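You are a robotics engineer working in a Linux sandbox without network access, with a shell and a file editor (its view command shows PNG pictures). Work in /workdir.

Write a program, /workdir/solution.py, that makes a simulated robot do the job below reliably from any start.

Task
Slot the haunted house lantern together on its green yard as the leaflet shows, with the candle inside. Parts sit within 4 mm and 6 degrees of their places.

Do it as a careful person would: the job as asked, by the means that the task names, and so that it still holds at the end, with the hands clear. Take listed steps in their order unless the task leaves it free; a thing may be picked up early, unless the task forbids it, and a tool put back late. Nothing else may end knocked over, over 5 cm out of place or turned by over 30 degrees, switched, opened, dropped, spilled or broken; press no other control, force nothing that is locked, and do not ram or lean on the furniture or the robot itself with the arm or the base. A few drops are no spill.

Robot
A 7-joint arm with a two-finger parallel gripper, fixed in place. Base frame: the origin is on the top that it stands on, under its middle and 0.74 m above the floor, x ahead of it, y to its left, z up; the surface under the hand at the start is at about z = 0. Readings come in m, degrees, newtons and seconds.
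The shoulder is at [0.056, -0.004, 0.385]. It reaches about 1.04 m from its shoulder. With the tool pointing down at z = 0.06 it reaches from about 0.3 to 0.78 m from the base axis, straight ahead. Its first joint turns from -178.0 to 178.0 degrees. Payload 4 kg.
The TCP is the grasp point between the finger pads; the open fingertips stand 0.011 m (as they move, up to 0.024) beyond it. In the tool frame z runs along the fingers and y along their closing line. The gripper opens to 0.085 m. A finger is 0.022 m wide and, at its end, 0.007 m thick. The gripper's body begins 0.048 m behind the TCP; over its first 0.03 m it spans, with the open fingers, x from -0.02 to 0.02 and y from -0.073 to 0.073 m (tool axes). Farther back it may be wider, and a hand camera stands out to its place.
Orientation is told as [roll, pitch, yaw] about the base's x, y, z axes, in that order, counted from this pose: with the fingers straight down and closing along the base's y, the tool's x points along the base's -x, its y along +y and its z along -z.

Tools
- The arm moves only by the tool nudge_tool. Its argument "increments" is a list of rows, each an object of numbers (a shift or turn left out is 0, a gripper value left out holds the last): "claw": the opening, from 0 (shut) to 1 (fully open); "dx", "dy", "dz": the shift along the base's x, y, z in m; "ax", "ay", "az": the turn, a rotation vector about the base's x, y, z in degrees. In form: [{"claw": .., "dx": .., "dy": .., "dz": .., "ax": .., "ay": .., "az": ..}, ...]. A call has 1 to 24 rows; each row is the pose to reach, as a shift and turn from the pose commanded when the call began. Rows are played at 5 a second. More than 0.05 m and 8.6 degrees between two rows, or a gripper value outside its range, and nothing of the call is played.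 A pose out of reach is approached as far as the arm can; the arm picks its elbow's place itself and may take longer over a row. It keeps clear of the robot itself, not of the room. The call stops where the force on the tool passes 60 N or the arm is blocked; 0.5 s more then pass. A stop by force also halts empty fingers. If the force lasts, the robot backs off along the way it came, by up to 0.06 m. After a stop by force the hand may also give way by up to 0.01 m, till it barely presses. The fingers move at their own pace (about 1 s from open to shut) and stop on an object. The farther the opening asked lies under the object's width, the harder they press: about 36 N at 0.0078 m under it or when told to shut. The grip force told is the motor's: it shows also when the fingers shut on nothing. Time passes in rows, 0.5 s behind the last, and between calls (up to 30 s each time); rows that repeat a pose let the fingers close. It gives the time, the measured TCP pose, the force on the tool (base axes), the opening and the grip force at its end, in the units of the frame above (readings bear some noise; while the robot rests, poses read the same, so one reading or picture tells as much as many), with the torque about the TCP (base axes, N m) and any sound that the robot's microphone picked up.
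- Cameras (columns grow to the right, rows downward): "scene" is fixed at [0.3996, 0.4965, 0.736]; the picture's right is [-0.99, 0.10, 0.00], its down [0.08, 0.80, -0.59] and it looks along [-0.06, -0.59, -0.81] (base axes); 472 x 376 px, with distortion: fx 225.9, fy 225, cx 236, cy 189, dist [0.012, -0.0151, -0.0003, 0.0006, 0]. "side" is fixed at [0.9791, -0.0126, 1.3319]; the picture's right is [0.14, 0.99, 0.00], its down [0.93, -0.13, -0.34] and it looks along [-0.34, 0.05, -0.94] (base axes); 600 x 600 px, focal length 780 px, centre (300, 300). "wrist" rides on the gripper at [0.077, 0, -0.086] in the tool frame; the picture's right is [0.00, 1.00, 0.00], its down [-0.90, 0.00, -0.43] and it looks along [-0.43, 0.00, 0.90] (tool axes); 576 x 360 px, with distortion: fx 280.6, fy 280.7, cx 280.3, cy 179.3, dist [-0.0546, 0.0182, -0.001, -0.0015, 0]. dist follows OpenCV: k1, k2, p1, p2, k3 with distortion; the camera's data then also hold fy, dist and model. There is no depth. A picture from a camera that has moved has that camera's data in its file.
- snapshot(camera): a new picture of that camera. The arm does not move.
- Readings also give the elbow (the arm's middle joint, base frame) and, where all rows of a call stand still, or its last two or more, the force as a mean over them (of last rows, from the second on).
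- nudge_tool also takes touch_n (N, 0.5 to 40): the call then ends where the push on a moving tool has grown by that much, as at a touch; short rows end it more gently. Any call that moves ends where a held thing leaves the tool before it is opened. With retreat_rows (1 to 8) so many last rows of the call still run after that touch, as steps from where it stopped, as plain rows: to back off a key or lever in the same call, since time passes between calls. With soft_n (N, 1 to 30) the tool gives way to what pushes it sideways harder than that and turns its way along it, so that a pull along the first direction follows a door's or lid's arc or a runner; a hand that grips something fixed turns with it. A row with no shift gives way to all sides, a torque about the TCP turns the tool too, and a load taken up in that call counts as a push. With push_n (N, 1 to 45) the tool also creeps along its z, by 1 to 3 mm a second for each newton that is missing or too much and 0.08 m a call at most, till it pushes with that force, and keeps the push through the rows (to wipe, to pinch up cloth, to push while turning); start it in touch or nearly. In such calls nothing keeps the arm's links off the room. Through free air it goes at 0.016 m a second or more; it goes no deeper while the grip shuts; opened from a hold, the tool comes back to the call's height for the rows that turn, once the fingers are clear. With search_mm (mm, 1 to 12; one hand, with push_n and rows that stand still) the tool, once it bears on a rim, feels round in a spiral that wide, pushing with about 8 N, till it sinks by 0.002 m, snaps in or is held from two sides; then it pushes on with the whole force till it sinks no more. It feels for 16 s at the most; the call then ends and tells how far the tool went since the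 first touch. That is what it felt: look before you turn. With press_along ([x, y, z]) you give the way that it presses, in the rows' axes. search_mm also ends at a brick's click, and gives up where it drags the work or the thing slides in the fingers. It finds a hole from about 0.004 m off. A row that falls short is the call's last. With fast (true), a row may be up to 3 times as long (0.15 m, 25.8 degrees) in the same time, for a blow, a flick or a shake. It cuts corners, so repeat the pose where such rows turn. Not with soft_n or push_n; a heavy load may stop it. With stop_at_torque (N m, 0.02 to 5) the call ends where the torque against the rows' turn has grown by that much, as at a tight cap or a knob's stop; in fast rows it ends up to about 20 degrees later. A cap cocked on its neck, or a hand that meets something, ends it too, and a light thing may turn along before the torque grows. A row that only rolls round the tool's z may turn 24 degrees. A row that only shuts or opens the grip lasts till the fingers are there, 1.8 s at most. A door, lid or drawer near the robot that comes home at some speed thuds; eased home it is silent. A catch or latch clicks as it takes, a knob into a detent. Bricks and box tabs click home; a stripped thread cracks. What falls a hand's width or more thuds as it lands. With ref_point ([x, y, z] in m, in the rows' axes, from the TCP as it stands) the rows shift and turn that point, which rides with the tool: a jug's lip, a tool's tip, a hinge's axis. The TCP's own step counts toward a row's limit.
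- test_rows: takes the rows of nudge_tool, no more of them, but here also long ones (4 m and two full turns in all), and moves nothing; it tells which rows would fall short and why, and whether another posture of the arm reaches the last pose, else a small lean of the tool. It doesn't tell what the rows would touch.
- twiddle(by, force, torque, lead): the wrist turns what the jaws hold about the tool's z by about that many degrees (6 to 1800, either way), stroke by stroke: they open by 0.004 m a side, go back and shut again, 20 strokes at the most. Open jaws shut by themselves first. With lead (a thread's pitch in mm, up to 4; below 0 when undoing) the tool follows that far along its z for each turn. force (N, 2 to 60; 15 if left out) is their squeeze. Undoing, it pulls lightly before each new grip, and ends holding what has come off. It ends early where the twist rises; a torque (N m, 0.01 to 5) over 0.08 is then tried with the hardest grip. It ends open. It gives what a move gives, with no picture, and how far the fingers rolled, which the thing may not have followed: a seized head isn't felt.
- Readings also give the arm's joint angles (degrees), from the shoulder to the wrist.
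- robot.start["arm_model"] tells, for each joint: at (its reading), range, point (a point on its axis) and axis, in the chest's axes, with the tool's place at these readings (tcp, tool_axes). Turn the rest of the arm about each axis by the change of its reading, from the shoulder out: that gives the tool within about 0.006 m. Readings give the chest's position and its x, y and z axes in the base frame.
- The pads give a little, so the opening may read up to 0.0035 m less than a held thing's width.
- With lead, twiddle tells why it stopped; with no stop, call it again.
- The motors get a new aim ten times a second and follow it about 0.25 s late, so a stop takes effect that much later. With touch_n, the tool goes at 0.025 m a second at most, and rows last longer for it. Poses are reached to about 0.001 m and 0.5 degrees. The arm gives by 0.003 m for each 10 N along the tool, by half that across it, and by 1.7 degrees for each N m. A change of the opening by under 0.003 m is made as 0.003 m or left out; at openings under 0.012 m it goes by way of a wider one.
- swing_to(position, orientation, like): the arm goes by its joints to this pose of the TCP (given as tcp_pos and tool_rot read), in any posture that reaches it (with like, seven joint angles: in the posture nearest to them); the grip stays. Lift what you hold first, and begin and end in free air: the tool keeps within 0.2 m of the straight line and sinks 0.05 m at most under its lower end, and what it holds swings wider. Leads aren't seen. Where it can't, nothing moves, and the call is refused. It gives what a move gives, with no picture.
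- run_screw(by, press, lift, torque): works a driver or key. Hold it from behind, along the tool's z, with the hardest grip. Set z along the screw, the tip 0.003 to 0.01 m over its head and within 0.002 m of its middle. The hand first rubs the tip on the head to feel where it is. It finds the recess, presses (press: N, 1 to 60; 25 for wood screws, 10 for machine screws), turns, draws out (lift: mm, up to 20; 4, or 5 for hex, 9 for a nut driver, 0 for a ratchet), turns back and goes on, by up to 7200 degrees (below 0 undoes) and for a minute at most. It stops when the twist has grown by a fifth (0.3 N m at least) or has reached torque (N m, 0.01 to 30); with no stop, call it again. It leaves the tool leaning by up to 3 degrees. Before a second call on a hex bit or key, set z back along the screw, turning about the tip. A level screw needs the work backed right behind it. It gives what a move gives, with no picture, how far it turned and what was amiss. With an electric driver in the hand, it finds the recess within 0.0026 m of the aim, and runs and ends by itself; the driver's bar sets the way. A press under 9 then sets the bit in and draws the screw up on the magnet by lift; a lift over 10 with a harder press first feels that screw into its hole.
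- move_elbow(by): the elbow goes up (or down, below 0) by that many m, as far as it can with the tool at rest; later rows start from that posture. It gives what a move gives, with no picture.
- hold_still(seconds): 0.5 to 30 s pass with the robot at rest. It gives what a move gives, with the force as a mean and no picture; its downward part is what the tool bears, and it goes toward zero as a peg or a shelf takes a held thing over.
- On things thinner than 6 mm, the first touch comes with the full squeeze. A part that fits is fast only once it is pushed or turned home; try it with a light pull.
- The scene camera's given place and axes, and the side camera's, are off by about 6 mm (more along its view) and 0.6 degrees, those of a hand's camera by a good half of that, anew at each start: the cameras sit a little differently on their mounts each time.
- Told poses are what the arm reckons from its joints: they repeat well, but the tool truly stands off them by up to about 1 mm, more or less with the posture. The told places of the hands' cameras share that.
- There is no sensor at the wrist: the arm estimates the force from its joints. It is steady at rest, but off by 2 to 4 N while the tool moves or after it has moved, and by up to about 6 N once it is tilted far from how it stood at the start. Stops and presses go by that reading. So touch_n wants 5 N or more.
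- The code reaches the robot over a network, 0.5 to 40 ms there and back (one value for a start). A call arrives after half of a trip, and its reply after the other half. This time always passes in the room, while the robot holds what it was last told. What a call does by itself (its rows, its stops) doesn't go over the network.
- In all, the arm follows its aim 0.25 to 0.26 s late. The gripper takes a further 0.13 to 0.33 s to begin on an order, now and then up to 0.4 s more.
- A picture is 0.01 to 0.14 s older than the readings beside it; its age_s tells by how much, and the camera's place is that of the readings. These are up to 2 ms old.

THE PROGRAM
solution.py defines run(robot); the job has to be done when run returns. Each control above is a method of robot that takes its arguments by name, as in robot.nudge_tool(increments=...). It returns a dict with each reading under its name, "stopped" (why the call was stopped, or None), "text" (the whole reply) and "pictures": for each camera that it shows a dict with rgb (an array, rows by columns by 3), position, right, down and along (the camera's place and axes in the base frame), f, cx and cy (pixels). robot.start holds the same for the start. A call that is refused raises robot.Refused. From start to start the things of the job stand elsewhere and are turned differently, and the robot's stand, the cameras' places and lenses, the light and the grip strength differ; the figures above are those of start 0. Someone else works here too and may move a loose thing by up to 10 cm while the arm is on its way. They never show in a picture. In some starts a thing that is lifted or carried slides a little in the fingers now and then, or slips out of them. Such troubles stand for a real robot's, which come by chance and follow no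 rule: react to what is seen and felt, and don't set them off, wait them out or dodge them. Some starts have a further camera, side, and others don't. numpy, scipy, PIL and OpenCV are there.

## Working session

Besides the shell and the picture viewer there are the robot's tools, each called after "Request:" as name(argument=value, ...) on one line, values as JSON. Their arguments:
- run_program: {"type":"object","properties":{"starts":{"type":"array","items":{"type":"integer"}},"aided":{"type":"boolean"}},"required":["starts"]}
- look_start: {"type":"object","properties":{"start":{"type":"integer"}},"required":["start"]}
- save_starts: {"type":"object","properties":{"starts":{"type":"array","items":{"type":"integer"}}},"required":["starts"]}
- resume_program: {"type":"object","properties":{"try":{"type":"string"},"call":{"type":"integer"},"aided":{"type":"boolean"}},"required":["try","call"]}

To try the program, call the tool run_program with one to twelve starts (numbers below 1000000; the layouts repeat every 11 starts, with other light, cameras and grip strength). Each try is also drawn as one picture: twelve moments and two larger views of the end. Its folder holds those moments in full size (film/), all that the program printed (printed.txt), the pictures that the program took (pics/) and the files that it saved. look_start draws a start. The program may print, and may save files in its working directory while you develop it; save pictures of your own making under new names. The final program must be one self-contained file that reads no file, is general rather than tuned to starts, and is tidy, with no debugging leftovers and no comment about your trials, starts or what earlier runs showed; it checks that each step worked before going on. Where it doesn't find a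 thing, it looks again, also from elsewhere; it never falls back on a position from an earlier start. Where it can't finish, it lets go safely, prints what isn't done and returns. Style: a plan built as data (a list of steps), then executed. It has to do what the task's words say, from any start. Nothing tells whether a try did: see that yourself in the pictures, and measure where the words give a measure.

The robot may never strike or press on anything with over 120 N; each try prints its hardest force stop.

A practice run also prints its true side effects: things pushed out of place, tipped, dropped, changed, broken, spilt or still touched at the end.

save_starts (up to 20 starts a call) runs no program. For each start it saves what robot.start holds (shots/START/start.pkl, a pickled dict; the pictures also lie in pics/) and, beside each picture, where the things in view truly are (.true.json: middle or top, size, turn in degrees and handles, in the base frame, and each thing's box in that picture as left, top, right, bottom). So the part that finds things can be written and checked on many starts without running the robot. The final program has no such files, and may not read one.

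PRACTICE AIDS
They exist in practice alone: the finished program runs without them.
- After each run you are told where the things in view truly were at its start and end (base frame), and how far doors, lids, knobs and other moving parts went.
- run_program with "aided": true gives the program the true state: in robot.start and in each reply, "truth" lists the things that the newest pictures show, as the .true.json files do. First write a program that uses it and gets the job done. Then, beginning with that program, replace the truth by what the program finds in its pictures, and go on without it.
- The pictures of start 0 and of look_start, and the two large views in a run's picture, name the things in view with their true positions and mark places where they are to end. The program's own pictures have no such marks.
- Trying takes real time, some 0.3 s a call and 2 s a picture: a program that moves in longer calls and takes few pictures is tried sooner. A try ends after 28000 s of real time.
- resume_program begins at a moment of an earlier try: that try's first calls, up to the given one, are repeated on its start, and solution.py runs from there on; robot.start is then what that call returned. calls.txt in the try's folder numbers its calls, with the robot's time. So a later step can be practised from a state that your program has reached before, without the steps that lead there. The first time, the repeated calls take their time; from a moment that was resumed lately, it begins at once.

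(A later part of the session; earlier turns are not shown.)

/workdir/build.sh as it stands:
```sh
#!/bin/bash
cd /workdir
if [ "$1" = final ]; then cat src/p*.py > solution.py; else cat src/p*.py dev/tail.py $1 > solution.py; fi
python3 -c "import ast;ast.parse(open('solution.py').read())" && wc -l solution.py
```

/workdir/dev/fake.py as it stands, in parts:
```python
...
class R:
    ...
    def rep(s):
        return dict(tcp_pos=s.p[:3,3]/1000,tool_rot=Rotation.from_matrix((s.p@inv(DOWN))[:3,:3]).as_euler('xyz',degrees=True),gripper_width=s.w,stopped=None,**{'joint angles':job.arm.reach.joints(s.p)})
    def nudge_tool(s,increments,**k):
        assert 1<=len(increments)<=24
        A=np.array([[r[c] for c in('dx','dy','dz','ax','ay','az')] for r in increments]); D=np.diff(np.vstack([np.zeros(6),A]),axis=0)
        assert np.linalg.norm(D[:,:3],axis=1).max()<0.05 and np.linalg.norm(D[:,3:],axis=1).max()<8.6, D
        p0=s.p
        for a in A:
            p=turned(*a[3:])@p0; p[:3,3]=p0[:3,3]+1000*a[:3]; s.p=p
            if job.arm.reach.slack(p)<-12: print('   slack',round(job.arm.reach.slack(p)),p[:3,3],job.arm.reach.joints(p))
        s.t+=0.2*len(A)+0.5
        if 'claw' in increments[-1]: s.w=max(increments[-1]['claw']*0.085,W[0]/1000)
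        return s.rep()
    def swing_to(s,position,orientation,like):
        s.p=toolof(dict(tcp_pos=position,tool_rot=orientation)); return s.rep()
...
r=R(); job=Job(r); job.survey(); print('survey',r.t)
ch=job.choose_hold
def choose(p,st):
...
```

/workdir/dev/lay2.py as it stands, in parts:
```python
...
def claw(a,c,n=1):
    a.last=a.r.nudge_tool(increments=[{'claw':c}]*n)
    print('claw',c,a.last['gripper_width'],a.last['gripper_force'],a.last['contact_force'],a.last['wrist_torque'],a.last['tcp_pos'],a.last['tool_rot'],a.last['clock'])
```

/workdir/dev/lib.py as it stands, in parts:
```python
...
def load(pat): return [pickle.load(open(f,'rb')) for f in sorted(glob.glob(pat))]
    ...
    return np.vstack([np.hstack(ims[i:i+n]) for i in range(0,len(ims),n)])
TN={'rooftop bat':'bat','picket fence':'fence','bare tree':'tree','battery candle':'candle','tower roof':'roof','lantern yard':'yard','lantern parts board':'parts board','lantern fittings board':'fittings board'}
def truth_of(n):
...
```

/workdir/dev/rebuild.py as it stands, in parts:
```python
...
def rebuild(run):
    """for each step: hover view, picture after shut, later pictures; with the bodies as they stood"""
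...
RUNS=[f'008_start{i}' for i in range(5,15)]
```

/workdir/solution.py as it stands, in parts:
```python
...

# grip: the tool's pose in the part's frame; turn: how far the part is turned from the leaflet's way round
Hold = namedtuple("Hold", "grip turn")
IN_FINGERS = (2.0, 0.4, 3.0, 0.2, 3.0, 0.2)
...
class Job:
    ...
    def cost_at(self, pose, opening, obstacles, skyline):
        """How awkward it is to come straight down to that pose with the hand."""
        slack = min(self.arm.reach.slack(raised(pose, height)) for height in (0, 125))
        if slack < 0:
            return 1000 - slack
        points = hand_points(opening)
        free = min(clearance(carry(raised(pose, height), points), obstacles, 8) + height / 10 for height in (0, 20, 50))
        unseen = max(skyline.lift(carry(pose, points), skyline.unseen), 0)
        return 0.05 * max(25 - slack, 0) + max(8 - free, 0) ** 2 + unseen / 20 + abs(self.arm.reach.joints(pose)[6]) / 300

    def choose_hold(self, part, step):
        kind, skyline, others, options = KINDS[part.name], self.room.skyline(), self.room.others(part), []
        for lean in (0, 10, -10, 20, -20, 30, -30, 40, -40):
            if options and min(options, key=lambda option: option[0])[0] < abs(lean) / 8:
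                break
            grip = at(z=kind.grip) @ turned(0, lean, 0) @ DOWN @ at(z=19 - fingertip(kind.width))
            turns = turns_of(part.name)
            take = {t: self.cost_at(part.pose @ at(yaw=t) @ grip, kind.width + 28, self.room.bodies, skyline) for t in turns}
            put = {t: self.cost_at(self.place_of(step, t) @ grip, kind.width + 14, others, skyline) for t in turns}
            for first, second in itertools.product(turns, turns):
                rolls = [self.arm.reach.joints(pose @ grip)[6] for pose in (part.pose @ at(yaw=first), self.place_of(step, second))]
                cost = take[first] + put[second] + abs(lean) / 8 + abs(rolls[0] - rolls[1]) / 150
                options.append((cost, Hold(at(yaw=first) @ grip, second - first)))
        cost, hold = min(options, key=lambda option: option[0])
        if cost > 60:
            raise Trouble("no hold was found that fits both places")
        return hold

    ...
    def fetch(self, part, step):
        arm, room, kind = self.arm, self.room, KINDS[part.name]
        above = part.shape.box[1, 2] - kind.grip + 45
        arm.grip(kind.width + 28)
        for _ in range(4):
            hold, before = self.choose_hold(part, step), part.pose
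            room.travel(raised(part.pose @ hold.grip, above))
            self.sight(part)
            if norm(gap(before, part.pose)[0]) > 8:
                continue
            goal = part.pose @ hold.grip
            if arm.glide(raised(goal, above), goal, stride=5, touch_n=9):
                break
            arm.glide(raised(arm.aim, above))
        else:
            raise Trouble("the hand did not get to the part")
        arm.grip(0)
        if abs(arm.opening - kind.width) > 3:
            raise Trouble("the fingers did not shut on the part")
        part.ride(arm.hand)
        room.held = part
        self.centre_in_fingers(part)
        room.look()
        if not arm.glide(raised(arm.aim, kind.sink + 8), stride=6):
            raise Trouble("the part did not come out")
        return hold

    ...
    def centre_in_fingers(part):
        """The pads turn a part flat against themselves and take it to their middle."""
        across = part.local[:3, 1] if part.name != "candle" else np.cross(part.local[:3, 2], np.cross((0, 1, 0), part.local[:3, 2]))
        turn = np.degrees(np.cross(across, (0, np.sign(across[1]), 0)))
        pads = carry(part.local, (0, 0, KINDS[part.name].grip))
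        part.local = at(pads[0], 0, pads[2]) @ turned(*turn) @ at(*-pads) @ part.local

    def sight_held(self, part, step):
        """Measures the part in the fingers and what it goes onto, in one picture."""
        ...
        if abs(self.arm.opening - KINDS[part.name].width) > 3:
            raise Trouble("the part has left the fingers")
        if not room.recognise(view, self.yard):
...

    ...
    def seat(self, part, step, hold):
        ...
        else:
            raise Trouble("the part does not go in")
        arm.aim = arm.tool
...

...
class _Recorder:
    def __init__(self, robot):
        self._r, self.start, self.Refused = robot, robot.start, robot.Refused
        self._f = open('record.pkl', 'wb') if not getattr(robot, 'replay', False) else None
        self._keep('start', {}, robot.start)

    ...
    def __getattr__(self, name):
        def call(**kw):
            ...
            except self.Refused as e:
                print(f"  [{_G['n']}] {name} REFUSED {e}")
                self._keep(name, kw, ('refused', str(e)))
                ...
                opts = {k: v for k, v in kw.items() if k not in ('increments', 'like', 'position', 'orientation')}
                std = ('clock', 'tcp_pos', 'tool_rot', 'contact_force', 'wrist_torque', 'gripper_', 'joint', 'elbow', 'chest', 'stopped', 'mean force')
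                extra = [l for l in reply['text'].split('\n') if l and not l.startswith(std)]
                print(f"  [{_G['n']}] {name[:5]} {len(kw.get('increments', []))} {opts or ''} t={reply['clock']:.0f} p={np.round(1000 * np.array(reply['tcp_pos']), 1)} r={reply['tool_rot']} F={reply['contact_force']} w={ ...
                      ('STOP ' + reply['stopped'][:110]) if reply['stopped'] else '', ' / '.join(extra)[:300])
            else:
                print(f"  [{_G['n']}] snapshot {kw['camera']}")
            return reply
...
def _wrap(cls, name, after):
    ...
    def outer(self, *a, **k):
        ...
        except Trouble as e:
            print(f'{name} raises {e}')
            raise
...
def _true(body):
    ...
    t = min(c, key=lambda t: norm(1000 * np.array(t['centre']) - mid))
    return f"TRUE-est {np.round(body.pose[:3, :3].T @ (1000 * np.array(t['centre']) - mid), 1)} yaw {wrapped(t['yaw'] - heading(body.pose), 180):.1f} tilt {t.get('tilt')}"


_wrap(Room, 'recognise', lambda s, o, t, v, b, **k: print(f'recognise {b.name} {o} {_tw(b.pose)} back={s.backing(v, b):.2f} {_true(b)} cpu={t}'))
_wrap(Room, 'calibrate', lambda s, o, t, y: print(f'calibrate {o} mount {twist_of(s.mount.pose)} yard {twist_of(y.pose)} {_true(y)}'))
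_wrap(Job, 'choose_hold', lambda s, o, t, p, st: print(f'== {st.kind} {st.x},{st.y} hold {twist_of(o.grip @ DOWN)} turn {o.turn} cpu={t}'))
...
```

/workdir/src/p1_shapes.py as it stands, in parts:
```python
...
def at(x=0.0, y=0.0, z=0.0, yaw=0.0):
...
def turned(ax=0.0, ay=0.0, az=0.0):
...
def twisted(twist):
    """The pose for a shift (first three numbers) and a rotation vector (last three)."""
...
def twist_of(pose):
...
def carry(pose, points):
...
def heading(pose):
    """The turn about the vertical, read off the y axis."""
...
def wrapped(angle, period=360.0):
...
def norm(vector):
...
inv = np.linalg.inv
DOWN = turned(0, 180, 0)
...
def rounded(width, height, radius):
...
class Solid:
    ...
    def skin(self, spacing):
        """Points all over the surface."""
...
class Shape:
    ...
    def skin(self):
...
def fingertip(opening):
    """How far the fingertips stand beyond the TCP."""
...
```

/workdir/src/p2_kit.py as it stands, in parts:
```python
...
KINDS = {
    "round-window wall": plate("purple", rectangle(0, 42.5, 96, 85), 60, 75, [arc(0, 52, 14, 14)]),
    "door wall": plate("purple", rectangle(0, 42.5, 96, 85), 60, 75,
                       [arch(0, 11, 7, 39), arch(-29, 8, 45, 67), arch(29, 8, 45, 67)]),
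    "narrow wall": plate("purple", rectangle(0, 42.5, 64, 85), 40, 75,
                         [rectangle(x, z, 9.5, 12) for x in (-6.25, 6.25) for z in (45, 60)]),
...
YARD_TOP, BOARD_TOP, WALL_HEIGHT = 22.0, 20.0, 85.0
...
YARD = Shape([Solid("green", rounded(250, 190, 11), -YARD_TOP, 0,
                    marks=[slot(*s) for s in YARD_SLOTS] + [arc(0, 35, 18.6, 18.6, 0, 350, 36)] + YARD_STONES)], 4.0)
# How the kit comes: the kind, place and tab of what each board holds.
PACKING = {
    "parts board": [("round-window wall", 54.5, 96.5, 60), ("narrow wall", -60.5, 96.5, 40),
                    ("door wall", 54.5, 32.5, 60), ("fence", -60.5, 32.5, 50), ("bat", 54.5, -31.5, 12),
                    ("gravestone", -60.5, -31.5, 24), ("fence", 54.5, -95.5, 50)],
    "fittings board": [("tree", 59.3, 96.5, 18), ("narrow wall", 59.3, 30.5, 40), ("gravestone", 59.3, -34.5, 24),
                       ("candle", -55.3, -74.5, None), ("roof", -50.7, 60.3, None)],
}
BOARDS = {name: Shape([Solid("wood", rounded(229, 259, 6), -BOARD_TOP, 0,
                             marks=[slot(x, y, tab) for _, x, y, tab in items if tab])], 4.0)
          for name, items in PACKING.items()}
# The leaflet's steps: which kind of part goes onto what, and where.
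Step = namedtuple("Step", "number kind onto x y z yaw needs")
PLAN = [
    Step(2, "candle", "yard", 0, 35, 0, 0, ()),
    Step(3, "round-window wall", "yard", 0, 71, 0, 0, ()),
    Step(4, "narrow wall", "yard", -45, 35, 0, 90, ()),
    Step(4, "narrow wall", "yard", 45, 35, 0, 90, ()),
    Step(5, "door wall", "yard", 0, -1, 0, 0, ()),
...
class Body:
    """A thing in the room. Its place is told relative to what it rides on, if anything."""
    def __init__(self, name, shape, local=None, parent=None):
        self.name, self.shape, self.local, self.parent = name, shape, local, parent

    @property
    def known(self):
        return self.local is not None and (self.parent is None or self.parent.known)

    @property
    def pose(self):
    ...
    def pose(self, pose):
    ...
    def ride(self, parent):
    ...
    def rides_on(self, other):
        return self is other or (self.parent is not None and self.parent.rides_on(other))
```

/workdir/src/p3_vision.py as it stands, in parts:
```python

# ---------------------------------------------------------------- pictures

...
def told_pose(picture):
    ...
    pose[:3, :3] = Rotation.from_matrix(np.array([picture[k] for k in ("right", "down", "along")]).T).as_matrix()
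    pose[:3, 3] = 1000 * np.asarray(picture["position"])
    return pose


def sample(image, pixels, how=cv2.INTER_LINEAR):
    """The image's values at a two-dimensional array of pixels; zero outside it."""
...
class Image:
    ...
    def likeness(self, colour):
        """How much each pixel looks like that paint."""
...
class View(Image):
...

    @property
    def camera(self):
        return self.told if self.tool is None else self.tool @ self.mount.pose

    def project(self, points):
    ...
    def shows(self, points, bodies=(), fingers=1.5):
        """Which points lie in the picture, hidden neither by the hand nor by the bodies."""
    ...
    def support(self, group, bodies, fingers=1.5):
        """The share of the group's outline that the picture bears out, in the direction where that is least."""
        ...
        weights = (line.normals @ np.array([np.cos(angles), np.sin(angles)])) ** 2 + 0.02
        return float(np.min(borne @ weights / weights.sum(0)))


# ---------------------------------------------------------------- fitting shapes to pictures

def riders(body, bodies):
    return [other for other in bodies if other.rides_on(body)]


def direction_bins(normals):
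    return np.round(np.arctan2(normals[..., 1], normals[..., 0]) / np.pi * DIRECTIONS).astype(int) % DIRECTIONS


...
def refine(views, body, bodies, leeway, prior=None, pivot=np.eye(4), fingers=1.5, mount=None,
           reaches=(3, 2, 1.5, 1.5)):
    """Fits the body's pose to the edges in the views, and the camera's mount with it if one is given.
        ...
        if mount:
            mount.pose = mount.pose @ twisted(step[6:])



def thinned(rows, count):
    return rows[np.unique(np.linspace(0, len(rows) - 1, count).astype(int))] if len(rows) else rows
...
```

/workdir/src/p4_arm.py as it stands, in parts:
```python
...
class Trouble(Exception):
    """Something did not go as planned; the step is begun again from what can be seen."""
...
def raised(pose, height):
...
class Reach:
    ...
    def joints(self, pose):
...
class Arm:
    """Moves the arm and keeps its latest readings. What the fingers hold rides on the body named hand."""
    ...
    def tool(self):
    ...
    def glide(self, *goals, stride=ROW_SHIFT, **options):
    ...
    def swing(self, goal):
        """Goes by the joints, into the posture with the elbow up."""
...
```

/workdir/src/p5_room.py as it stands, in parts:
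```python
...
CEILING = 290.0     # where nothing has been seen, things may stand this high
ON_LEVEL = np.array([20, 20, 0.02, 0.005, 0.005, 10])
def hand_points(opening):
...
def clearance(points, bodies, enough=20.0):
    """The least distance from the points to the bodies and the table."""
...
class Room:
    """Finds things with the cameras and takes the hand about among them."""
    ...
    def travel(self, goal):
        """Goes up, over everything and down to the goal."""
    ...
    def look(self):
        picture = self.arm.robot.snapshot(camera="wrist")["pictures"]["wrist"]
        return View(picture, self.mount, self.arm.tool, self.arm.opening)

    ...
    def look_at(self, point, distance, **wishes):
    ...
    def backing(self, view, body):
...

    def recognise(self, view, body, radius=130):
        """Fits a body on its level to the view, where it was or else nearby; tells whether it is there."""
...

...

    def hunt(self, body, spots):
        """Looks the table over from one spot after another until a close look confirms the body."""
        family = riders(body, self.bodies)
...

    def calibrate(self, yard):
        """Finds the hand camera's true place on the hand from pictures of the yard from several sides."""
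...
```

```bash
cd /workdir; python3 - <<'E'
s=open('/workdir/src/p2_kit.py').read()
a=s.index('PACKING = {'); b=s.index('BOARDS = ')
s=s[:a]+'''PACKING = {
    "parts board": [("round-window wall", 54.7, 96, 60), ("narrow wall", -60.3, 96, 40),
                    ("door wall", 54.7, 32, 60), ("fence", -60.3, 32, 50), ("bat", 54.7, -32, 12),
                    ("gravestone", -60.3, -32, 24), ("fence", 54.7, -96, 50)],
    "fittings board": [("tree", 59.7, 96, 18), ("narrow wall", 59.7, 30, 40), ("gravestone", 59.7, -35, 24),
                       ("candle", -55, -75, None), ("roof", -50.3, 60, None)],
}
'''+s[b:]
s=s.replace("rounded(229, 259, 6)","rounded(230, 260, 6)")
open('/workdir/src/p2_kit.py','w').write(s)
E
cat > dev/t11.py <<'E'
exec(open('/workdir/dev/rebuild.py').read())
import collections
R=collections.defaultdict(list); E=collections.defaultdict(list)
for run in RUNS:
    first=True
    for s in rebuild(run):
        if first:
            for n in BOARDS: s['B'][n].pose=s['B'][n].pose@at(0,0.5)
            first=False
        part=s['part']; b=part.parent; v=s['hover']; ref=b.pose; loc=part.local; bodies=s['bodies']
        refine([v],b,bodies,ON_LEVEL); back=v.support(riders(b,bodies),bodies)
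        whole=part.pose
        refine([v],part,bodies,(3,3,0.02,0.005,0.005,1),reaches=(2,1.5,1.5)); d=twist_of(inv(whole)@part.pose); part.local=loc
        pb=v.support([part],bodies)
        A=s['held'][0]
        refine([A],part,bodies,(3,3,0.02,0.005,0.005,1),reaches=(3,2,1.5,1.5),fingers=0.5); e=twist_of(inv(whole)@part.pose); pa=A.support([part],bodies,0.5); part.local=loc
        E[b.name,part.name,round(loc[0,3])].append((*twist_of(inv(ref@loc)@whole)[:2],back,d[0],d[1],pb,e[0],e[1],pa)); b.pose=ref
print('hover-ref xy, back | part-board xy, back | A-hover xy, back')
for k in sorted(E):
    a=np.array(E[k]); print(f'{k[0][:3]} {k[1]:18s}{k[2]:4d}',np.median(a,0),'sd',a.std(0)[[0,1,3,4,6,7]],'min',a.min(0)[[2,5]])
E
python3 dev/t11.py
```

```text
hover-ref xy, back | part-board xy, back | A-hover xy, back
fit candle             -55 [-0.54  0.06  0.79 -0.25  0.1   0.69 -0.83  0.06  0.53] sd [0.17 0.2  0.2  0.1  0.37 0.17] min [0.66 0.48]
fit gravestone          60 [-0.48 -0.08  0.98  0.16 -0.01  0.98  0.32 -0.03  1.  ] sd [0.38 0.18 0.13 0.11 0.23 0.56] min [0.74 0.92]
fit narrow wall         60 [-0.34 -0.18  0.79 -0.04 -0.04  1.    0.13 -0.07  0.98] sd [0.14 0.22 0.2  0.08 0.23 0.48] min [0.68 0.99]
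fit roof               -50 [-0.41 -0.15  0.75  0.02 -0.01  0.68 -0.09 -0.37  0.75] sd [0.19 0.2  0.03 0.04 0.25 0.35] min [0.56 0.64]
fit tree                60 [-0.49 -0.1   0.89 -0.    0.04  0.56  0.25  0.17  0.33] sd [0.21 0.31 0.2  0.07 0.55 0.23] min [0.84 0.46]
par bat                 55 [-0.13  0.    0.85  0.07  0.04  0.66  0.04 -0.01  0.43] sd [0.17 0.23 0.16 0.04 0.34 0.4 ] min [0.74 0.57]
par door wall           55 [-0.01 -0.07  0.85 -0.01 -0.02  1.   -0.31 -0.16  0.94] sd [0.17 0.23 0.36 0.09 0.56 0.46] min [0.77 1.  ]
par fence              -60 [-0.29 -0.01  0.97  0.13 -0.02  0.98 -0.09 -0.19  0.94] sd [0.27 0.22 0.2  0.03 0.17 0.4 ] min [0.75 0.42]
par fence               55 [-0.5   0.06  0.97  0.05 -0.05  0.96  0.02 -0.31  0.9 ] sd [0.28 0.22 0.18 0.04 0.16 0.36] min [0.91 0.7 ]
par gravestone         -60 [-0.26  0.22  0.87  0.36  0.01  0.95  0.64  0.35  0.95] sd [0.44 0.29 0.16 0.14 0.31 0.51] min [0.73 0.81]
par narrow wall        -60 [-0.1   0.01  0.83  0.09  0.07  1.    0.    0.06  0.94] sd [0.33 0.34 0.53 0.09 0.31 0.69] min [0.75 0.76]
par round-window wall   55 [ 0.11 -0.08  0.82 -0.21  0.05  0.78 -0.51 -0.19  0.82] sd [0.1  0.15 0.11 0.07 0.3  0.37] min [0.75 0.52]
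```

```bash
cd /workdir; python3 - <<'E'
exec(open('/workdir/dev/lib.py').read())
for n in range(11):
    T=truth_of(n); B={TN.get(t['name'],t['name']):t for t in T}
    y=B['yard']; P=at(1000*y['centre'][0],1000*y['centre'][1],0,y['yaw'])
    s=f"{n} yard {np.round(P[:2,3])} {y['yaw']:.0f} base@{np.round(carry(inv(P),(0,0,0))[:2])}"
    for k in ('parts board','fittings board','lantern leaflet'):
        if k in B: s+=f" | {k[:7]} {np.round(carry(inv(P),1000*np.array(B[k]['centre'])))[:2]} {wrapped(B[k]['yaw']-y['yaw']):.0f}"
    print(s, [k for k in B if k not in KINDS and k not in BOARDS and k not in('yard','lantern leaflet')])
print(B['lantern leaflet'])
st=pickle.load(open('/workdir/shots/0/start.pkl','rb')); print(st['arm_model']['range'])
E
grep -E "candle|board False" runs/007_start0/printed.txt | head -5 | cut -c1-160
```

```text
0 yard [488.  67.] 46 base@[-387.  304.] | parts b [-282.  -11.] -2 []
1 yard [523.  14.] 45 base@[-380.  360.] | parts b [-264.  -11.] 3 | fitting [269.   4.] -6 | lantern [ -7. 324.] -10 []
2 yard [410. 330.] 90 base@[-330.  410.] | fitting [272.   3.] -7 | lantern [ 53. 327.] 14 []
3 yard [476. -33.] 50 base@[-281.  386.] | fitting [294. -30.] -2 | lantern [ 84. 331.] -14 []
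4 yard [362. 313.] 86 base@[-337.  339.] | parts b [-263.  -50.] 5 []
5 yard [523.  14.] 45 base@[-380.  360.] | fitting [272.  -5.] 5 | lantern [-28. 320.] -6 []
6 yard [526.  34.] 51 base@[-357.  387.] | parts b [-273.   26.] -5 | fitting [266. -39.] -6 | lantern [ -1. 319.] -8 []
7 yard [494.  14.] 49 base@[-335.  364.] | fitting [301. -44.] -1 | lantern [ 22. 298.] -16 []
8 yard [513.  36.] 56 base@[-317.  405.] | parts b [-289.   37.] -15 | fitting [267. -74.] -11 | lantern [100. 298.] 2 []
9 yard [527.  37.] 44 base@[-405.  339.] | fitting [266.  -8.] 1 | lantern [-40. 307.] 10 []
10 yard [441.  19.] 44 base@[-330.  293.] | parts b [-276.  -80.] 5 []
== candle 0,35 hold [  0.    -0.    24.61   0.    -0.   150.  ] turn 0 cpu=4.6
recognise candle True [701.3 159.   32.   50.8] back=0.72 TRUE-est [ 0.5 -0.5 -0. ] yaw -5.8 tilt 0 cpu=0.1
recognise fittings board False [688.5 251.   20.   44.7] back=0.34 TRUE-est [ 0.4 -0.4 -0. ] yaw 0.3 tilt 0 cpu=4.4
TROUBLE Step(number=2, kind='candle', onto='yard', x=0, y=35, z=0, yaw=0, needs=()) the board is not where it wasTraceback (most recent call last):
  File "<stdin>", line 9, in <module>
KeyError: 'lantern leaflet'
```

```bash
cd /workdir; python3 - <<'E'
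import re
s=open('src/p2_kit.py').read()
s=s.replace('"number kind onto x y z yaw needs"','"number kind onto x y z yaw"')
s=re.sub(r", \((?:\d,? ?)*\)\),\n","),\n",s)
s=s.replace('''        self.name, self.shape, self.local, self.parent = name, shape, local, parent

    @property
    def known(self):
        return self.local is not None and (self.parent is None or self.parent.known)
''','''        self.name, self.shape, self.local, self.parent = name, shape, local, parent
        self.loose = False
''')
s=s.replace("return self is other or (self.parent is not None and self.parent.rides_on(other))","return self is other or (self.parent is not None and not self.loose and self.parent.rides_on(other))")
open('src/p2_kit.py','w').write(s)
s=open('src/p3_vision.py').read()
s=s.replace('''        return float(np.min(borne @ weights / weights.sum(0)))
''','''        return float(np.min(borne @ weights / weights.sum(0)))

    def painted(self, body, bodies):
        """The share of the body's visible surface that shows its paint."""
        shares = []
        for solid in body.shape.solids:
            points = carry(body.pose, solid.skin(7.0))
            points = points[self.shows(points, bodies)]
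            if len(points):
                shares.append(sample(self.likeness(solid.colour), self.project(points)[None])[0])
        return float(np.concatenate(shares).mean()) if shares else 0.0
''')
s=s.replace("            mount.pose = mount.pose @ twisted(step[6:])\n\n\n\n","            mount.pose = mount.pose @ twisted(step[6:])\n\n\n")
open('src/p3_vision.py','w').write(s)
s=open('src/p4_arm.py').read()
s=s[:s.index("\n    @property\n    def contorted")]
open('src/p4_arm.py','w').write(s)
E
grep -n "Step(" src/p2_kit.py | head -8
cat > src/p6_job.py <<'E'


# ---------------------------------------------------------------- the job

# base: the body that has the place; local: the part's pose on it; depth: how far the part sinks into it
Seat = namedtuple("Seat", "base local depth")
# grip: the tool's pose in the part's frame; turn: how far the part is turned from the seat's way round
Hold = namedtuple("Hold", "grip turn")
OFFSETS = [(0, 0), (2, 0), (-2, 0), (0, 1.5), (0, -1.5), (4, 0), (-4, 0), (6.5, 0), (-6.5, 0)]


class Part(Body):
    def __init__(self, name, board, x, y):
        self.kind = KINDS[name]
        self.home = Seat(board, at(x, y, 0 if self.kind.flat else self.kind.sink), self.kind.sink * self.kind.flat)
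        self.turns = range(0, 360, 30 if name == "candle" else 180)     # the turns that leave it looking the same
        self.headroom = self.kind.shape.box[1, 2] - self.kind.grip + 45
        super().__init__(name, self.kind.shape, self.home.local, board)


def place_of(seat, turn=0):
    return seat.base.pose @ seat.local @ at(yaw=turn)


class Job:
    def __init__(self, robot):
        self.arm = Arm(robot)
        self.room = Room(self.arm)
        self.yard = Body("yard", YARD, at(z=YARD_TOP))
        self.parts, self.placed = [], {}

    def survey(self):
        arm, room = self.arm, self.room
        arm.glide(raised(arm.aim, max(CEILING + 40 - arm.tool[2, 3], 0)))
        bearing = arm.reach.joints(arm.tool)[0]
        arm.swing(at(*arm.tool[:3, 3], bearing + 40) @ DOWN)
        around = [carry(at(yaw=bearing + turn), (480, 0, 0))[:2] for turn in (0, 35, -35, 70, -70)]
        room.bodies.append(self.yard)
        for _ in range(3):
            room.hunt(self.yard, around)
            if room.calibrate(self.yard):
                break
        for name, shape in BOARDS.items():
            board = Body(name, shape, at(z=BOARD_TOP))
            parts = [Part(kind, board, x, y) for kind, x, y, _ in PACKING[name]]
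            room.bodies += [board] + parts
            beside = [carry(self.yard.pose, (x, 0, 0))[:2] for x in ((-200, 200) if not self.parts else (200, -200))]
            room.hunt(board, beside + around)
            self.parts += parts
        for part in self.parts:
            part.loose = not part.kind.flat

    def seat_of(self, step):
        base = self.yard if step.onto == "yard" else next(p for p in self.placed.values() if p.name == step.onto)
        return Seat(base, at(step.x, step.y, step.z, step.yaw), KINDS[step.kind].sink)

    def cost_at(self, pose, opening, obstacles, skyline):
        """How awkward it is to come straight down to that pose with the hand."""
        slack = min(self.arm.reach.slack(raised(pose, height)) for height in (0, 125))
        if slack < 0:
            return 1000 - slack
        points = hand_points(opening)
        free = min(clearance(carry(raised(pose, height), points), obstacles, 8) + height / 10 for height in (0, 20, 50))
        unseen = max(skyline.lift(carry(pose, points), skyline.unseen), 0)
        return 0.05 * max(25 - slack, 0) + max(8 - free, 0) ** 2 + unseen / 20 + abs(self.arm.reach.joints(pose)[6]) / 300

    def choose_hold(self, part, seat):
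        kind, skyline, others, options = part.kind, self.room.skyline(), self.room.others(part), []
        for lean in (0, 10, -10, 20, -20, 30, -30, 40, -40):
            if options and min(options, key=lambda option: option[0])[0] < abs(lean) / 8:
                break
            grip = at(z=kind.grip) @ turned(0, lean, 0) @ DOWN @ at(z=19 - fingertip(kind.width))
            take = {t: self.cost_at(part.pose @ at(yaw=t) @ grip, kind.width + 28, self.room.bodies, skyline) for t in part.turns}
            put = {t: self.cost_at(place_of(seat, t) @ grip, kind.width + 14, others, skyline) for t in part.turns}
            for first, second in itertools.product(part.turns, part.turns):
                rolls = [self.arm.reach.joints(pose @ grip)[6] for pose in (part.pose @ at(yaw=first), place_of(seat, second))]
                cost = take[first] + put[second] + abs(lean) / 8 + abs(rolls[0] - rolls[1]) / 150
                options.append((cost, Hold(at(yaw=first) @ grip, second - first)))
        cost, hold = min(options, key=lambda option: option[0])
        if cost > 60:
            raise Trouble("no hold was found that fits both places")
        return hold

    def sight(self, part):
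        """Measures the part from where the hand hovers; tells whether it was seen."""
        room, view, before = self.room, self.room.look(), part.pose
        if not room.recognise(view, part if part.loose else part.parent):
            return False
        if part.name == "candle":
            part.pose = at(*part.pose[:3, 3], heading(before))
        return room.confirms(view, part)

    def locate(self, part):
        """Looks for the part from farther off and from several sides."""
        room, spot = self.room, part.pose[:3, 3] * (1, 1, 0)
        for turn in (0, 90, 180):
            view = room.look_at(spot, 330, yaw=heading(self.arm.tool) + turn)
            for body in room.bodies:
                if body.parent is None and body is not part and view.shows(body.pose[None, :3, 3])[0]:
                    room.recognise(view, body)
            if (not part.loose or room.recognise(view, part)) and room.confirms(view, part):
                return
        raise Trouble(f"the {part.name} is not to be seen")

    def fetch(self, part, seat):
        arm, room, kind = self.arm, self.room, part.kind
        arm.grip(kind.width + 28)
        for _ in range(5):
            hold, before = self.choose_hold(part, seat), part.pose
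            room.travel(raised(part.pose @ hold.grip, part.headroom))
            if not self.sight(part):
                self.locate(part)
            elif norm(twist_of(inv(before) @ part.pose)) < 8:
                goal = part.pose @ hold.grip
                if arm.glide(raised(goal, part.headroom), goal, stride=5, touch_n=9):
                    break
                arm.glide(raised(arm.aim, part.headroom))
        else:
            raise Trouble("the hand did not get to the part")
        arm.grip(0)
        if abs(arm.opening - kind.width) > 3:
            raise Trouble("the fingers did not shut on the part")
        part.ride(arm.hand)
        room.held = part
        self.centre_in_fingers(part)
        room.look()
        if not arm.glide(raised(arm.aim, kind.sink + 8), stride=6):
            raise Trouble("the part did not come out")
        return hold

    @staticmethod
    def centre_in_fingers(part):
        """The pads turn a part flat against themselves and take it to their middle."""
        across = part.local[:3, 1] if part.name != "candle" else np.cross(part.local[:3, 2], np.cross((0, 1, 0), part.local[:3, 2]))
        turn = np.degrees(np.cross(across, (0, np.sign(across[1]), 0)))
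        pads = carry(part.local, (0, 0, KINDS[part.name].grip))
        part.local = at(pads[0], 0, pads[2]) @ turned(*turn) @ at(*-pads) @ part.local

    def check_grip(self, part):
        if abs(self.arm.opening - part.kind.width) > 3:
            raise Trouble("the part has left the fingers")

    def sight_held(self, part, seat):
        """Measures what the part goes onto."""
        self.check_grip(part)
        room, ground = self.room, seat.base.parent or seat.base
        view = room.look()
        if not room.recognise(view, ground):
            view = room.look_at(ground.pose[:3, 3], 380)
            if not room.recognise(view, ground):
                raise Trouble(f"the {ground.name} is not where it was")
        return view

    def roomiest(self, part, place, height, shifts):
        """The shift that keeps the part farthest from its neighbours at that height over its place."""
        others = self.room.others(part)
        return max((at(*shift) for shift in shifts),
                   key=lambda shift: clearance(carry(raised(place @ shift, height), part.shape.skin), others, 4))

    def bring(self, part, seat, turn):
        """Takes the held part to just over its seat."""
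        arm, room, low = self.arm, self.room, seat.depth + 12
        for _ in range(5):
            place = place_of(seat, turn)
            shift = self.roomiest(part, place, low, [(0, 0), (4, 0), (-4, 0), (0, 4), (0, -4)])
            lift = room.skyline().lift(carry(place @ shift, part.shape.skin))
            room.travel(raised(place @ shift @ inv(part.local), lift))
            self.sight_held(part, seat)
            goal = place_of(seat, turn) @ shift @ inv(part.local)
            if norm(twist_of(inv(arm.aim) @ raised(goal, lift))) < 10:
                arm.glide(raised(goal, lift), raised(goal, low), stride=5, touch_n=9)
                self.check_grip(part)
                if arm.tool[2, 3] - goal[2, 3] < low + 12:
                    return
                arm.glide(raised(arm.aim, lift))
        raise Trouble("the way down to the part's place is not free")

    def press(self, part, place, depth):
        """Lowers the held part onto that place until it bears; tells how high above it the part stopped."""
        arm, goal = self.arm, place @ inv(part.local)
        arm.glide(raised(goal, arm.aim[2, 3] - goal[2, 3]), raised(goal, depth + 4), stride=5, touch_n=12)
        if not arm.reply["stopped"]:
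            arm.glide(raised(goal, -5), stride=3, touch_n=12)
        self.check_grip(part)
        return arm.tool[2, 3] - goal[2, 3]

    def insert(self, part, seat, turn):
        """Feels the held part into its seat. A touch beside the seat shows how far it has slid in the fingers."""
        arm = self.arm
        for attempt, offset in enumerate(OFFSETS):
            self.sight_held(part, seat)
            place = place_of(seat, turn)
            height = self.press(part, place @ at(*offset), seat.depth)
            if height > 3.5 and seat.depth and attempt % 3 == 0:
                arm.glide(raised(arm.tool, seat.depth + 4))
                aside = self.roomiest(part, place, seat.depth + 6, [(0, 5), (0, -5)])
                slid = self.press(part, place @ aside, height + seat.depth) - seat.depth
                part.pose, height = raised(part.pose, -slid), height - slid
                if height < 3.5:
                    arm.glide(raised(arm.tool, 5))
                    height = self.press(part, place @ at(*offset), seat.depth)
            if height < 3.5 or not seat.depth:
                return
            arm.glide(raised(arm.tool, seat.depth + 4))
        raise Trouble("the part does not go in")

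    def put(self, part, seat, turn):
        arm, room = self.arm, self.room
        self.bring(part, seat, turn)
        self.insert(part, seat, turn)
        arm.aim = arm.tool
        arm.grip(part.kind.width + 14)
        room.held, part.parent, part.local, part.loose = None, seat.base, seat.local @ at(yaw=turn), not seat.depth
        arm.glide(raised(arm.aim, part.headroom), stride=15)
        if not room.confirms(room.look(), part):
            self.locate(part)

    def recover(self, part, hold):
        """Frees the hand after a trouble and finds the part again."""
        arm, room = self.arm, self.room
        if room.held and abs(arm.opening - part.kind.width) < 3:
            return self.put(part, part.home, hold.turn)
        if room.held:
            room.held, part.loose = None, True
            part.parent, part.local = None, at(*part.pose[:2, 3], BOARD_TOP + part.kind.sink)
        arm.grip(part.kind.width + 28)
        arm.glide(raised(arm.aim, part.headroom), stride=15)
        self.locate(part)

    def do(self, step):
        seat, hold = self.seat_of(step), None
        part = min((p for p in self.parts if p.name == step.kind and p not in self.placed.values()),
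                   key=lambda p: norm(p.pose[:3, 3] - place_of(seat)[:3, 3]))
        for _ in range(4):
            try:
                hold = self.fetch(part, seat)
                self.put(part, seat, hold.turn)
                self.placed[step] = part
                return
            except Trouble as trouble:
                print(f"Step {step.number}, {step.kind}: {trouble}.")
                self.recover(part, hold)
        raise Trouble("it did not work after several goes")


def run(robot):
    job = Job(robot)
    job.survey()
    for step in PLAN:
        try:
            job.do(step)
        except Trouble as trouble:
            print("TROUBLE", step, trouble)
            break
    for turn in (0, 90, 90):
        view = job.room.look_at(job.yard.pose[:3, 3], 350, yaw=heading(job.arm.tool) + turn)
        job.room.recognise(view, job.yard)
        for part in job.placed.values():
            job.room.confirms(view, part)
E
python3 - <<'E'
s=open('/workdir/src/p5_room.py').read()
s=s.replace('''    def recognise(self, view''','''    def confirms(self, view, part):
        """Whether the view shows the part where it is taken to be."""
        return view.support([part], self.bodies) > 0.15

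    def recognise(self, view''')
open('/workdir/src/p5_room.py','w').write(s)
E
cat > dev/tail.py <<'E'


# ================= development logging =================
import pickle as _pk, time as _tm, traceback as _tb, builtins as _bi
np.set_printoptions(suppress=True, linewidth=220, precision=2)
_G = {'n': 0, 'truth': [], 'job': None, 'log': None, 'notes': [], 'local': None}


def _log(*a):
    _bi.print(*a, file=_G['log'], flush=True)


def print(*a):
    _log('PRINT', *a); _bi.print(f"[{_G['n']}]", *a)


def _tw(p): return np.round(np.r_[p[:3, 3], heading(p)], 1)


class _Recorder:
    def __init__(self, robot):
        self._r, self.start, self.Refused = robot, robot.start, robot.Refused
        self._f = open('record.pkl', 'wb')
        self._keep('start', {}, robot.start)

    def _keep(self, name, kw, reply):
        job = _G['job']
        state = None
        if job is not None and name == 'snapshot':
            every = list(job.room.bodies)
            state = dict(mount=job.room.mount.pose, tool=job.arm.tool, opening=job.arm.opening,
                         bodies=[(b.name, b.pose, every.index(b.parent) if b.parent in every else ('hand' if b.parent else None), b.loose) for b in every])
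        slim = reply
        if isinstance(reply, dict):
            slim = {k: v for k, v in reply.items() if k != 'text'}
            if reply.get('pictures'):
                slim['pictures'] = {c: {k: v for k, v in p.items() if k != 'rgb'} for c, p in reply['pictures'].items()}
        _pk.dump((_G['n'], name, {k: v for k, v in kw.items() if k != 'increments'}, slim, state), self._f); self._f.flush()
        if isinstance(reply, dict) and 'truth' in reply:
            _G['truth'] = reply['truth']

    def __getattr__(self, name):
        def call(**kw):
            _G['n'] += 1
            for hook in _HOOKS:
                kw = hook(self._r, name, kw) or kw
            try:
                reply = getattr(self._r, name)(**kw)
            except self.Refused as e:
                _log(f"  [{_G['n']}] {name} REFUSED {e}")
                self._keep(name, kw, ('refused', str(e)))
                raise
            self._keep(name, kw, reply)
            if name == 'test_rows':
                _log(f"  [{_G['n']}] test_rows {reply['text'][:300]}")
            elif name != 'snapshot':
                opts = {k: v for k, v in kw.items() if k not in ('increments', 'like', 'position', 'orientation')}
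                std = ('clock', 'tcp_pos', 'tool_rot', 'contact_force', 'wrist_torque', 'gripper_', 'joint', 'elbow', 'chest', 'stopped', 'mean force')
                extra = [l for l in reply['text'].split('\n') if l and not l.startswith(std)]
                _log(f"  [{_G['n']}] {name[:5]} {len(kw.get('increments', []))} {opts or ''} t={reply['clock']:.0f} p={np.round(1000 * np.array(reply['tcp_pos']), 1)} r={reply['tool_rot']} F={reply['contact_force']} w={1000 * reply['gripper_width']:.1f} q={np.round(reply['joint angles']).astype(int)}",
                     ('STOP ' + reply['stopped'][:110]) if reply['stopped'] else '', ' / '.join(extra)[:300])
            else:
                _log(f"  [{_G['n']}] snapshot {kw['camera']}")
            return reply
        return call


_HOOKS = []


def _wrap(cls, name, after):
    inner = getattr(cls, name, None)
    if inner is None:
        return

    def outer(self, *a, **k):
        t = _tm.process_time()
        try:
            out = inner(self, *a, **k)
        except Trouble as e:
            _log(f'{name} raises {e}')
            raise
        try:
            after(self, out, round(_tm.process_time() - t, 1), *a, **k)
        except Exception:
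            _log(_tb.format_exc())
        return out
    setattr(cls, name, outer)


_TN = {'bat': 'rooftop bat', 'fence': 'picket fence', 'tree': 'bare tree', 'candle': 'battery candle', 'roof': 'tower roof',
       'yard': 'lantern yard', 'parts board': 'lantern parts board', 'fittings board': 'lantern fittings board'}


def _true(body):
    mid = carry(body.pose, body.shape.box.mean(0))
    c = [t for t in _G['truth'] if t['name'] == _TN.get(body.name, body.name)]
    if not c:
        return ''
    t = min(c, key=lambda t: norm(1000 * np.array(t['centre']) - mid))
    return f"TRUE-est {np.round(body.pose[:3, :3].T @ (1000 * np.array(t['centre']) - mid), 1)} yaw {wrapped(t['yaw'] - heading(body.pose), 180):.1f} tilt {t.get('tilt')}"


_wrap(Room, 'recognise', lambda s, o, t, v, b, **k: _log(f'recognise {b.name} {o} {_tw(b.pose)} back={s.backing(v, b):.2f} {_true(b)} cpu={t}'))
_wrap(Room, 'confirms', lambda s, o, t, v, b, **k: _log(f'confirms {b.name} {o} back={v.support([b], s.bodies):.2f} paint={v.painted(b, s.bodies):.2f} {_true(b)}'))
_wrap(Room, 'calibrate', lambda s, o, t, y: _log(f'calibrate {o} mount {twist_of(s.mount.pose)} yard {twist_of(y.pose)} {_true(y)}'))
_wrap(Job, 'choose_hold', lambda s, o, t, p, st: _log(f'== {p.name} hold {twist_of(o.grip @ DOWN)} turn {o.turn} cpu={t}'))
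_wrap(Job, 'sight_held', lambda s, v, t, p, st: _log(f"held {p.name} back={v.support([p], s.room.bodies, 0.3):.2f} {_true(p)}"))
_wrap(Job, 'press', lambda s, o, t, p, *a: _log(f"press {p.name} {o:.1f}"))
_init = Job.__init__
def _new_init(self, robot):
    _init(self, robot); _G['job'] = self
Job.__init__ = _new_init
_run = run


def run(robot):
    _G['log'] = open('log.txt', 'w')
    r = _Recorder(robot)
    try:
        _run(r)
    except Exception:
        _log(_tb.format_exc())
        raise
    finally:
        r._f.close(); _G['log'].close()
E
./build.sh; cat dev/fake.py
```

```text
67:    Step(2, "candle", "yard", 0, 35, 0, 0),
68:    Step(3, "round-window wall", "yard", 0, 71, 0, 0),
69:    Step(4, "narrow wall", "yard", -45, 35, 0, 90),
70:    Step(4, "narrow wall", "yard", 45, 35, 0, 90),
71:    Step(5, "door wall", "yard", 0, -1, 0, 0),
72:    Step(6, "roof", "yard", 0, 35, WALL_HEIGHT, 0),
73:    Step(7, "bat", "roof", 0, 0, CHIMNEY_TOP, 0),
74:    Step(8, "tree", "yard", 92, 40, 0, 0),
1301 solution.py
"""Dry run of the logic with a kinematic robot and no vision, to catch slips of the pen."""
from lib import *
n=int(sys.argv[1])
start=pickle.load(open(f'../shots/{n}/start.pkl','rb'))
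T={b.name:b.pose for b in true_bodies(truth_of(n)) if b.parent is None}
class R:
    class Refused(Exception): pass
    def __init__(s): s.start=start; s.p=toolof(start); s.w=0.085; s.t=0
    def rep(s):
        return dict(tcp_pos=s.p[:3,3]/1000,tool_rot=Rotation.from_matrix((s.p@inv(DOWN))[:3,:3]).as_euler('xyz',degrees=True),gripper_width=s.w,stopped=None,**{'joint angles':job.arm.reach.joints(s.p)})
    def nudge_tool(s,increments,**k):
        assert 1<=len(increments)<=24
        A=np.array([[r[c] for c in('dx','dy','dz','ax','ay','az')] for r in increments]); D=np.diff(np.vstack([np.zeros(6),A]),axis=0)
        assert np.linalg.norm(D[:,:3],axis=1).max()<0.05 and np.linalg.norm(D[:,3:],axis=1).max()<8.6, D
        p0=s.p
        for a in A:
            p=turned(*a[3:])@p0; p[:3,3]=p0[:3,3]+1000*a[:3]; s.p=p
            if job.arm.reach.slack(p)<-12: print('   slack',round(job.arm.reach.slack(p)),p[:3,3],job.arm.reach.joints(p))
        s.t+=0.2*len(A)+0.5
        if 'claw' in increments[-1]: s.w=max(increments[-1]['claw']*0.085,W[0]/1000)
        return s.rep()
    def swing_to(s,position,orientation,like):
        s.p=toolof(dict(tcp_pos=position,tool_rot=orientation)); return s.rep()
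    def snapshot(s,camera): return {'pictures':{camera:start['pictures'][camera]}}
W=[0]
def hunt(self,body,spots):
    self.look_at(np.r_[spots[0],0],480); body.pose=T[body.name]; self.look_at(body.pose[:3,3],380)
Room.hunt=hunt; Room.recognise=lambda *a,**k:True; Room.backing=lambda *a:1
refine=lambda *a,**k:None
r=R(); job=Job(r); job.survey(); print('survey',r.t)
ch=job.choose_hold
def choose(p,st):
    t=time.time(); h=ch(p,st); print(st.kind,twist_of(h.grip@DOWN).round(),h.turn,round(time.time()-t,1),round(r.t)); return h
job.choose_hold=choose
for st in PLAN:
    W[0]=KINDS[st.kind].width; job.do(st)
print(r.t)
```

```bash
cd /workdir/dev; python3 - <<'E'
s=open('fake.py').read()
s=s.replace("Room.backing=lambda *a:1","Room.backing=lambda *a:1; Room.confirms=lambda *a:True")
s=s.replace("print(st.kind,twist_of","print(p.name,twist_of")
s=s.replace("s.t=0\n","s.t=0\n",1)
open('fake.py','w').write(s)
E
time python3 fake.py 6 | tail -15
```

```text
   slack -32 [540.9  52.9 330. ] [  6.28  27.23   0.    85.15   0.    67.52 173.72]
survey 31.800000000000004
candle [  0.  -0.  25.   0.  -0. 150.] 0 2.4 33
round-window wall [  1.  -0.  80.  16.  -0. 179.] 0 0.2 51
narrow wall [  2.  -0.  79.  47.  -0. 174.] -180 0.3 71
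narrow wall [ -1.   0.  80. -16.   0. 179.] -180 0.2 95
door wall [  0.  -0.  80.   0.  -0. 180.] 0 0.1 119
roof [  0.  -0.  67.   0.  -0. 180.] 0 0.2 142
bat [  0.  -0.  35.   0.  -0. 180.] 0 0.1 160
tree [ -1.   0.  90.   0. -10.   0.] 180 0.3 178
gravestone [ -1.   0.  35.   0. -10.   0.] 0 0.3 213
gravestone [ -2.   0.  35. -31.   0. 177.] 0 0.2 242
fence [  0.  -0.  33.   0.  -0. 180.] 0 0.1 273
fence [  0.  -0.  33.   0.  -0. 180.] 0 0.2 291
311.7
real	0m12.072s
user	0m11.604s
sys	0m0.611s
```

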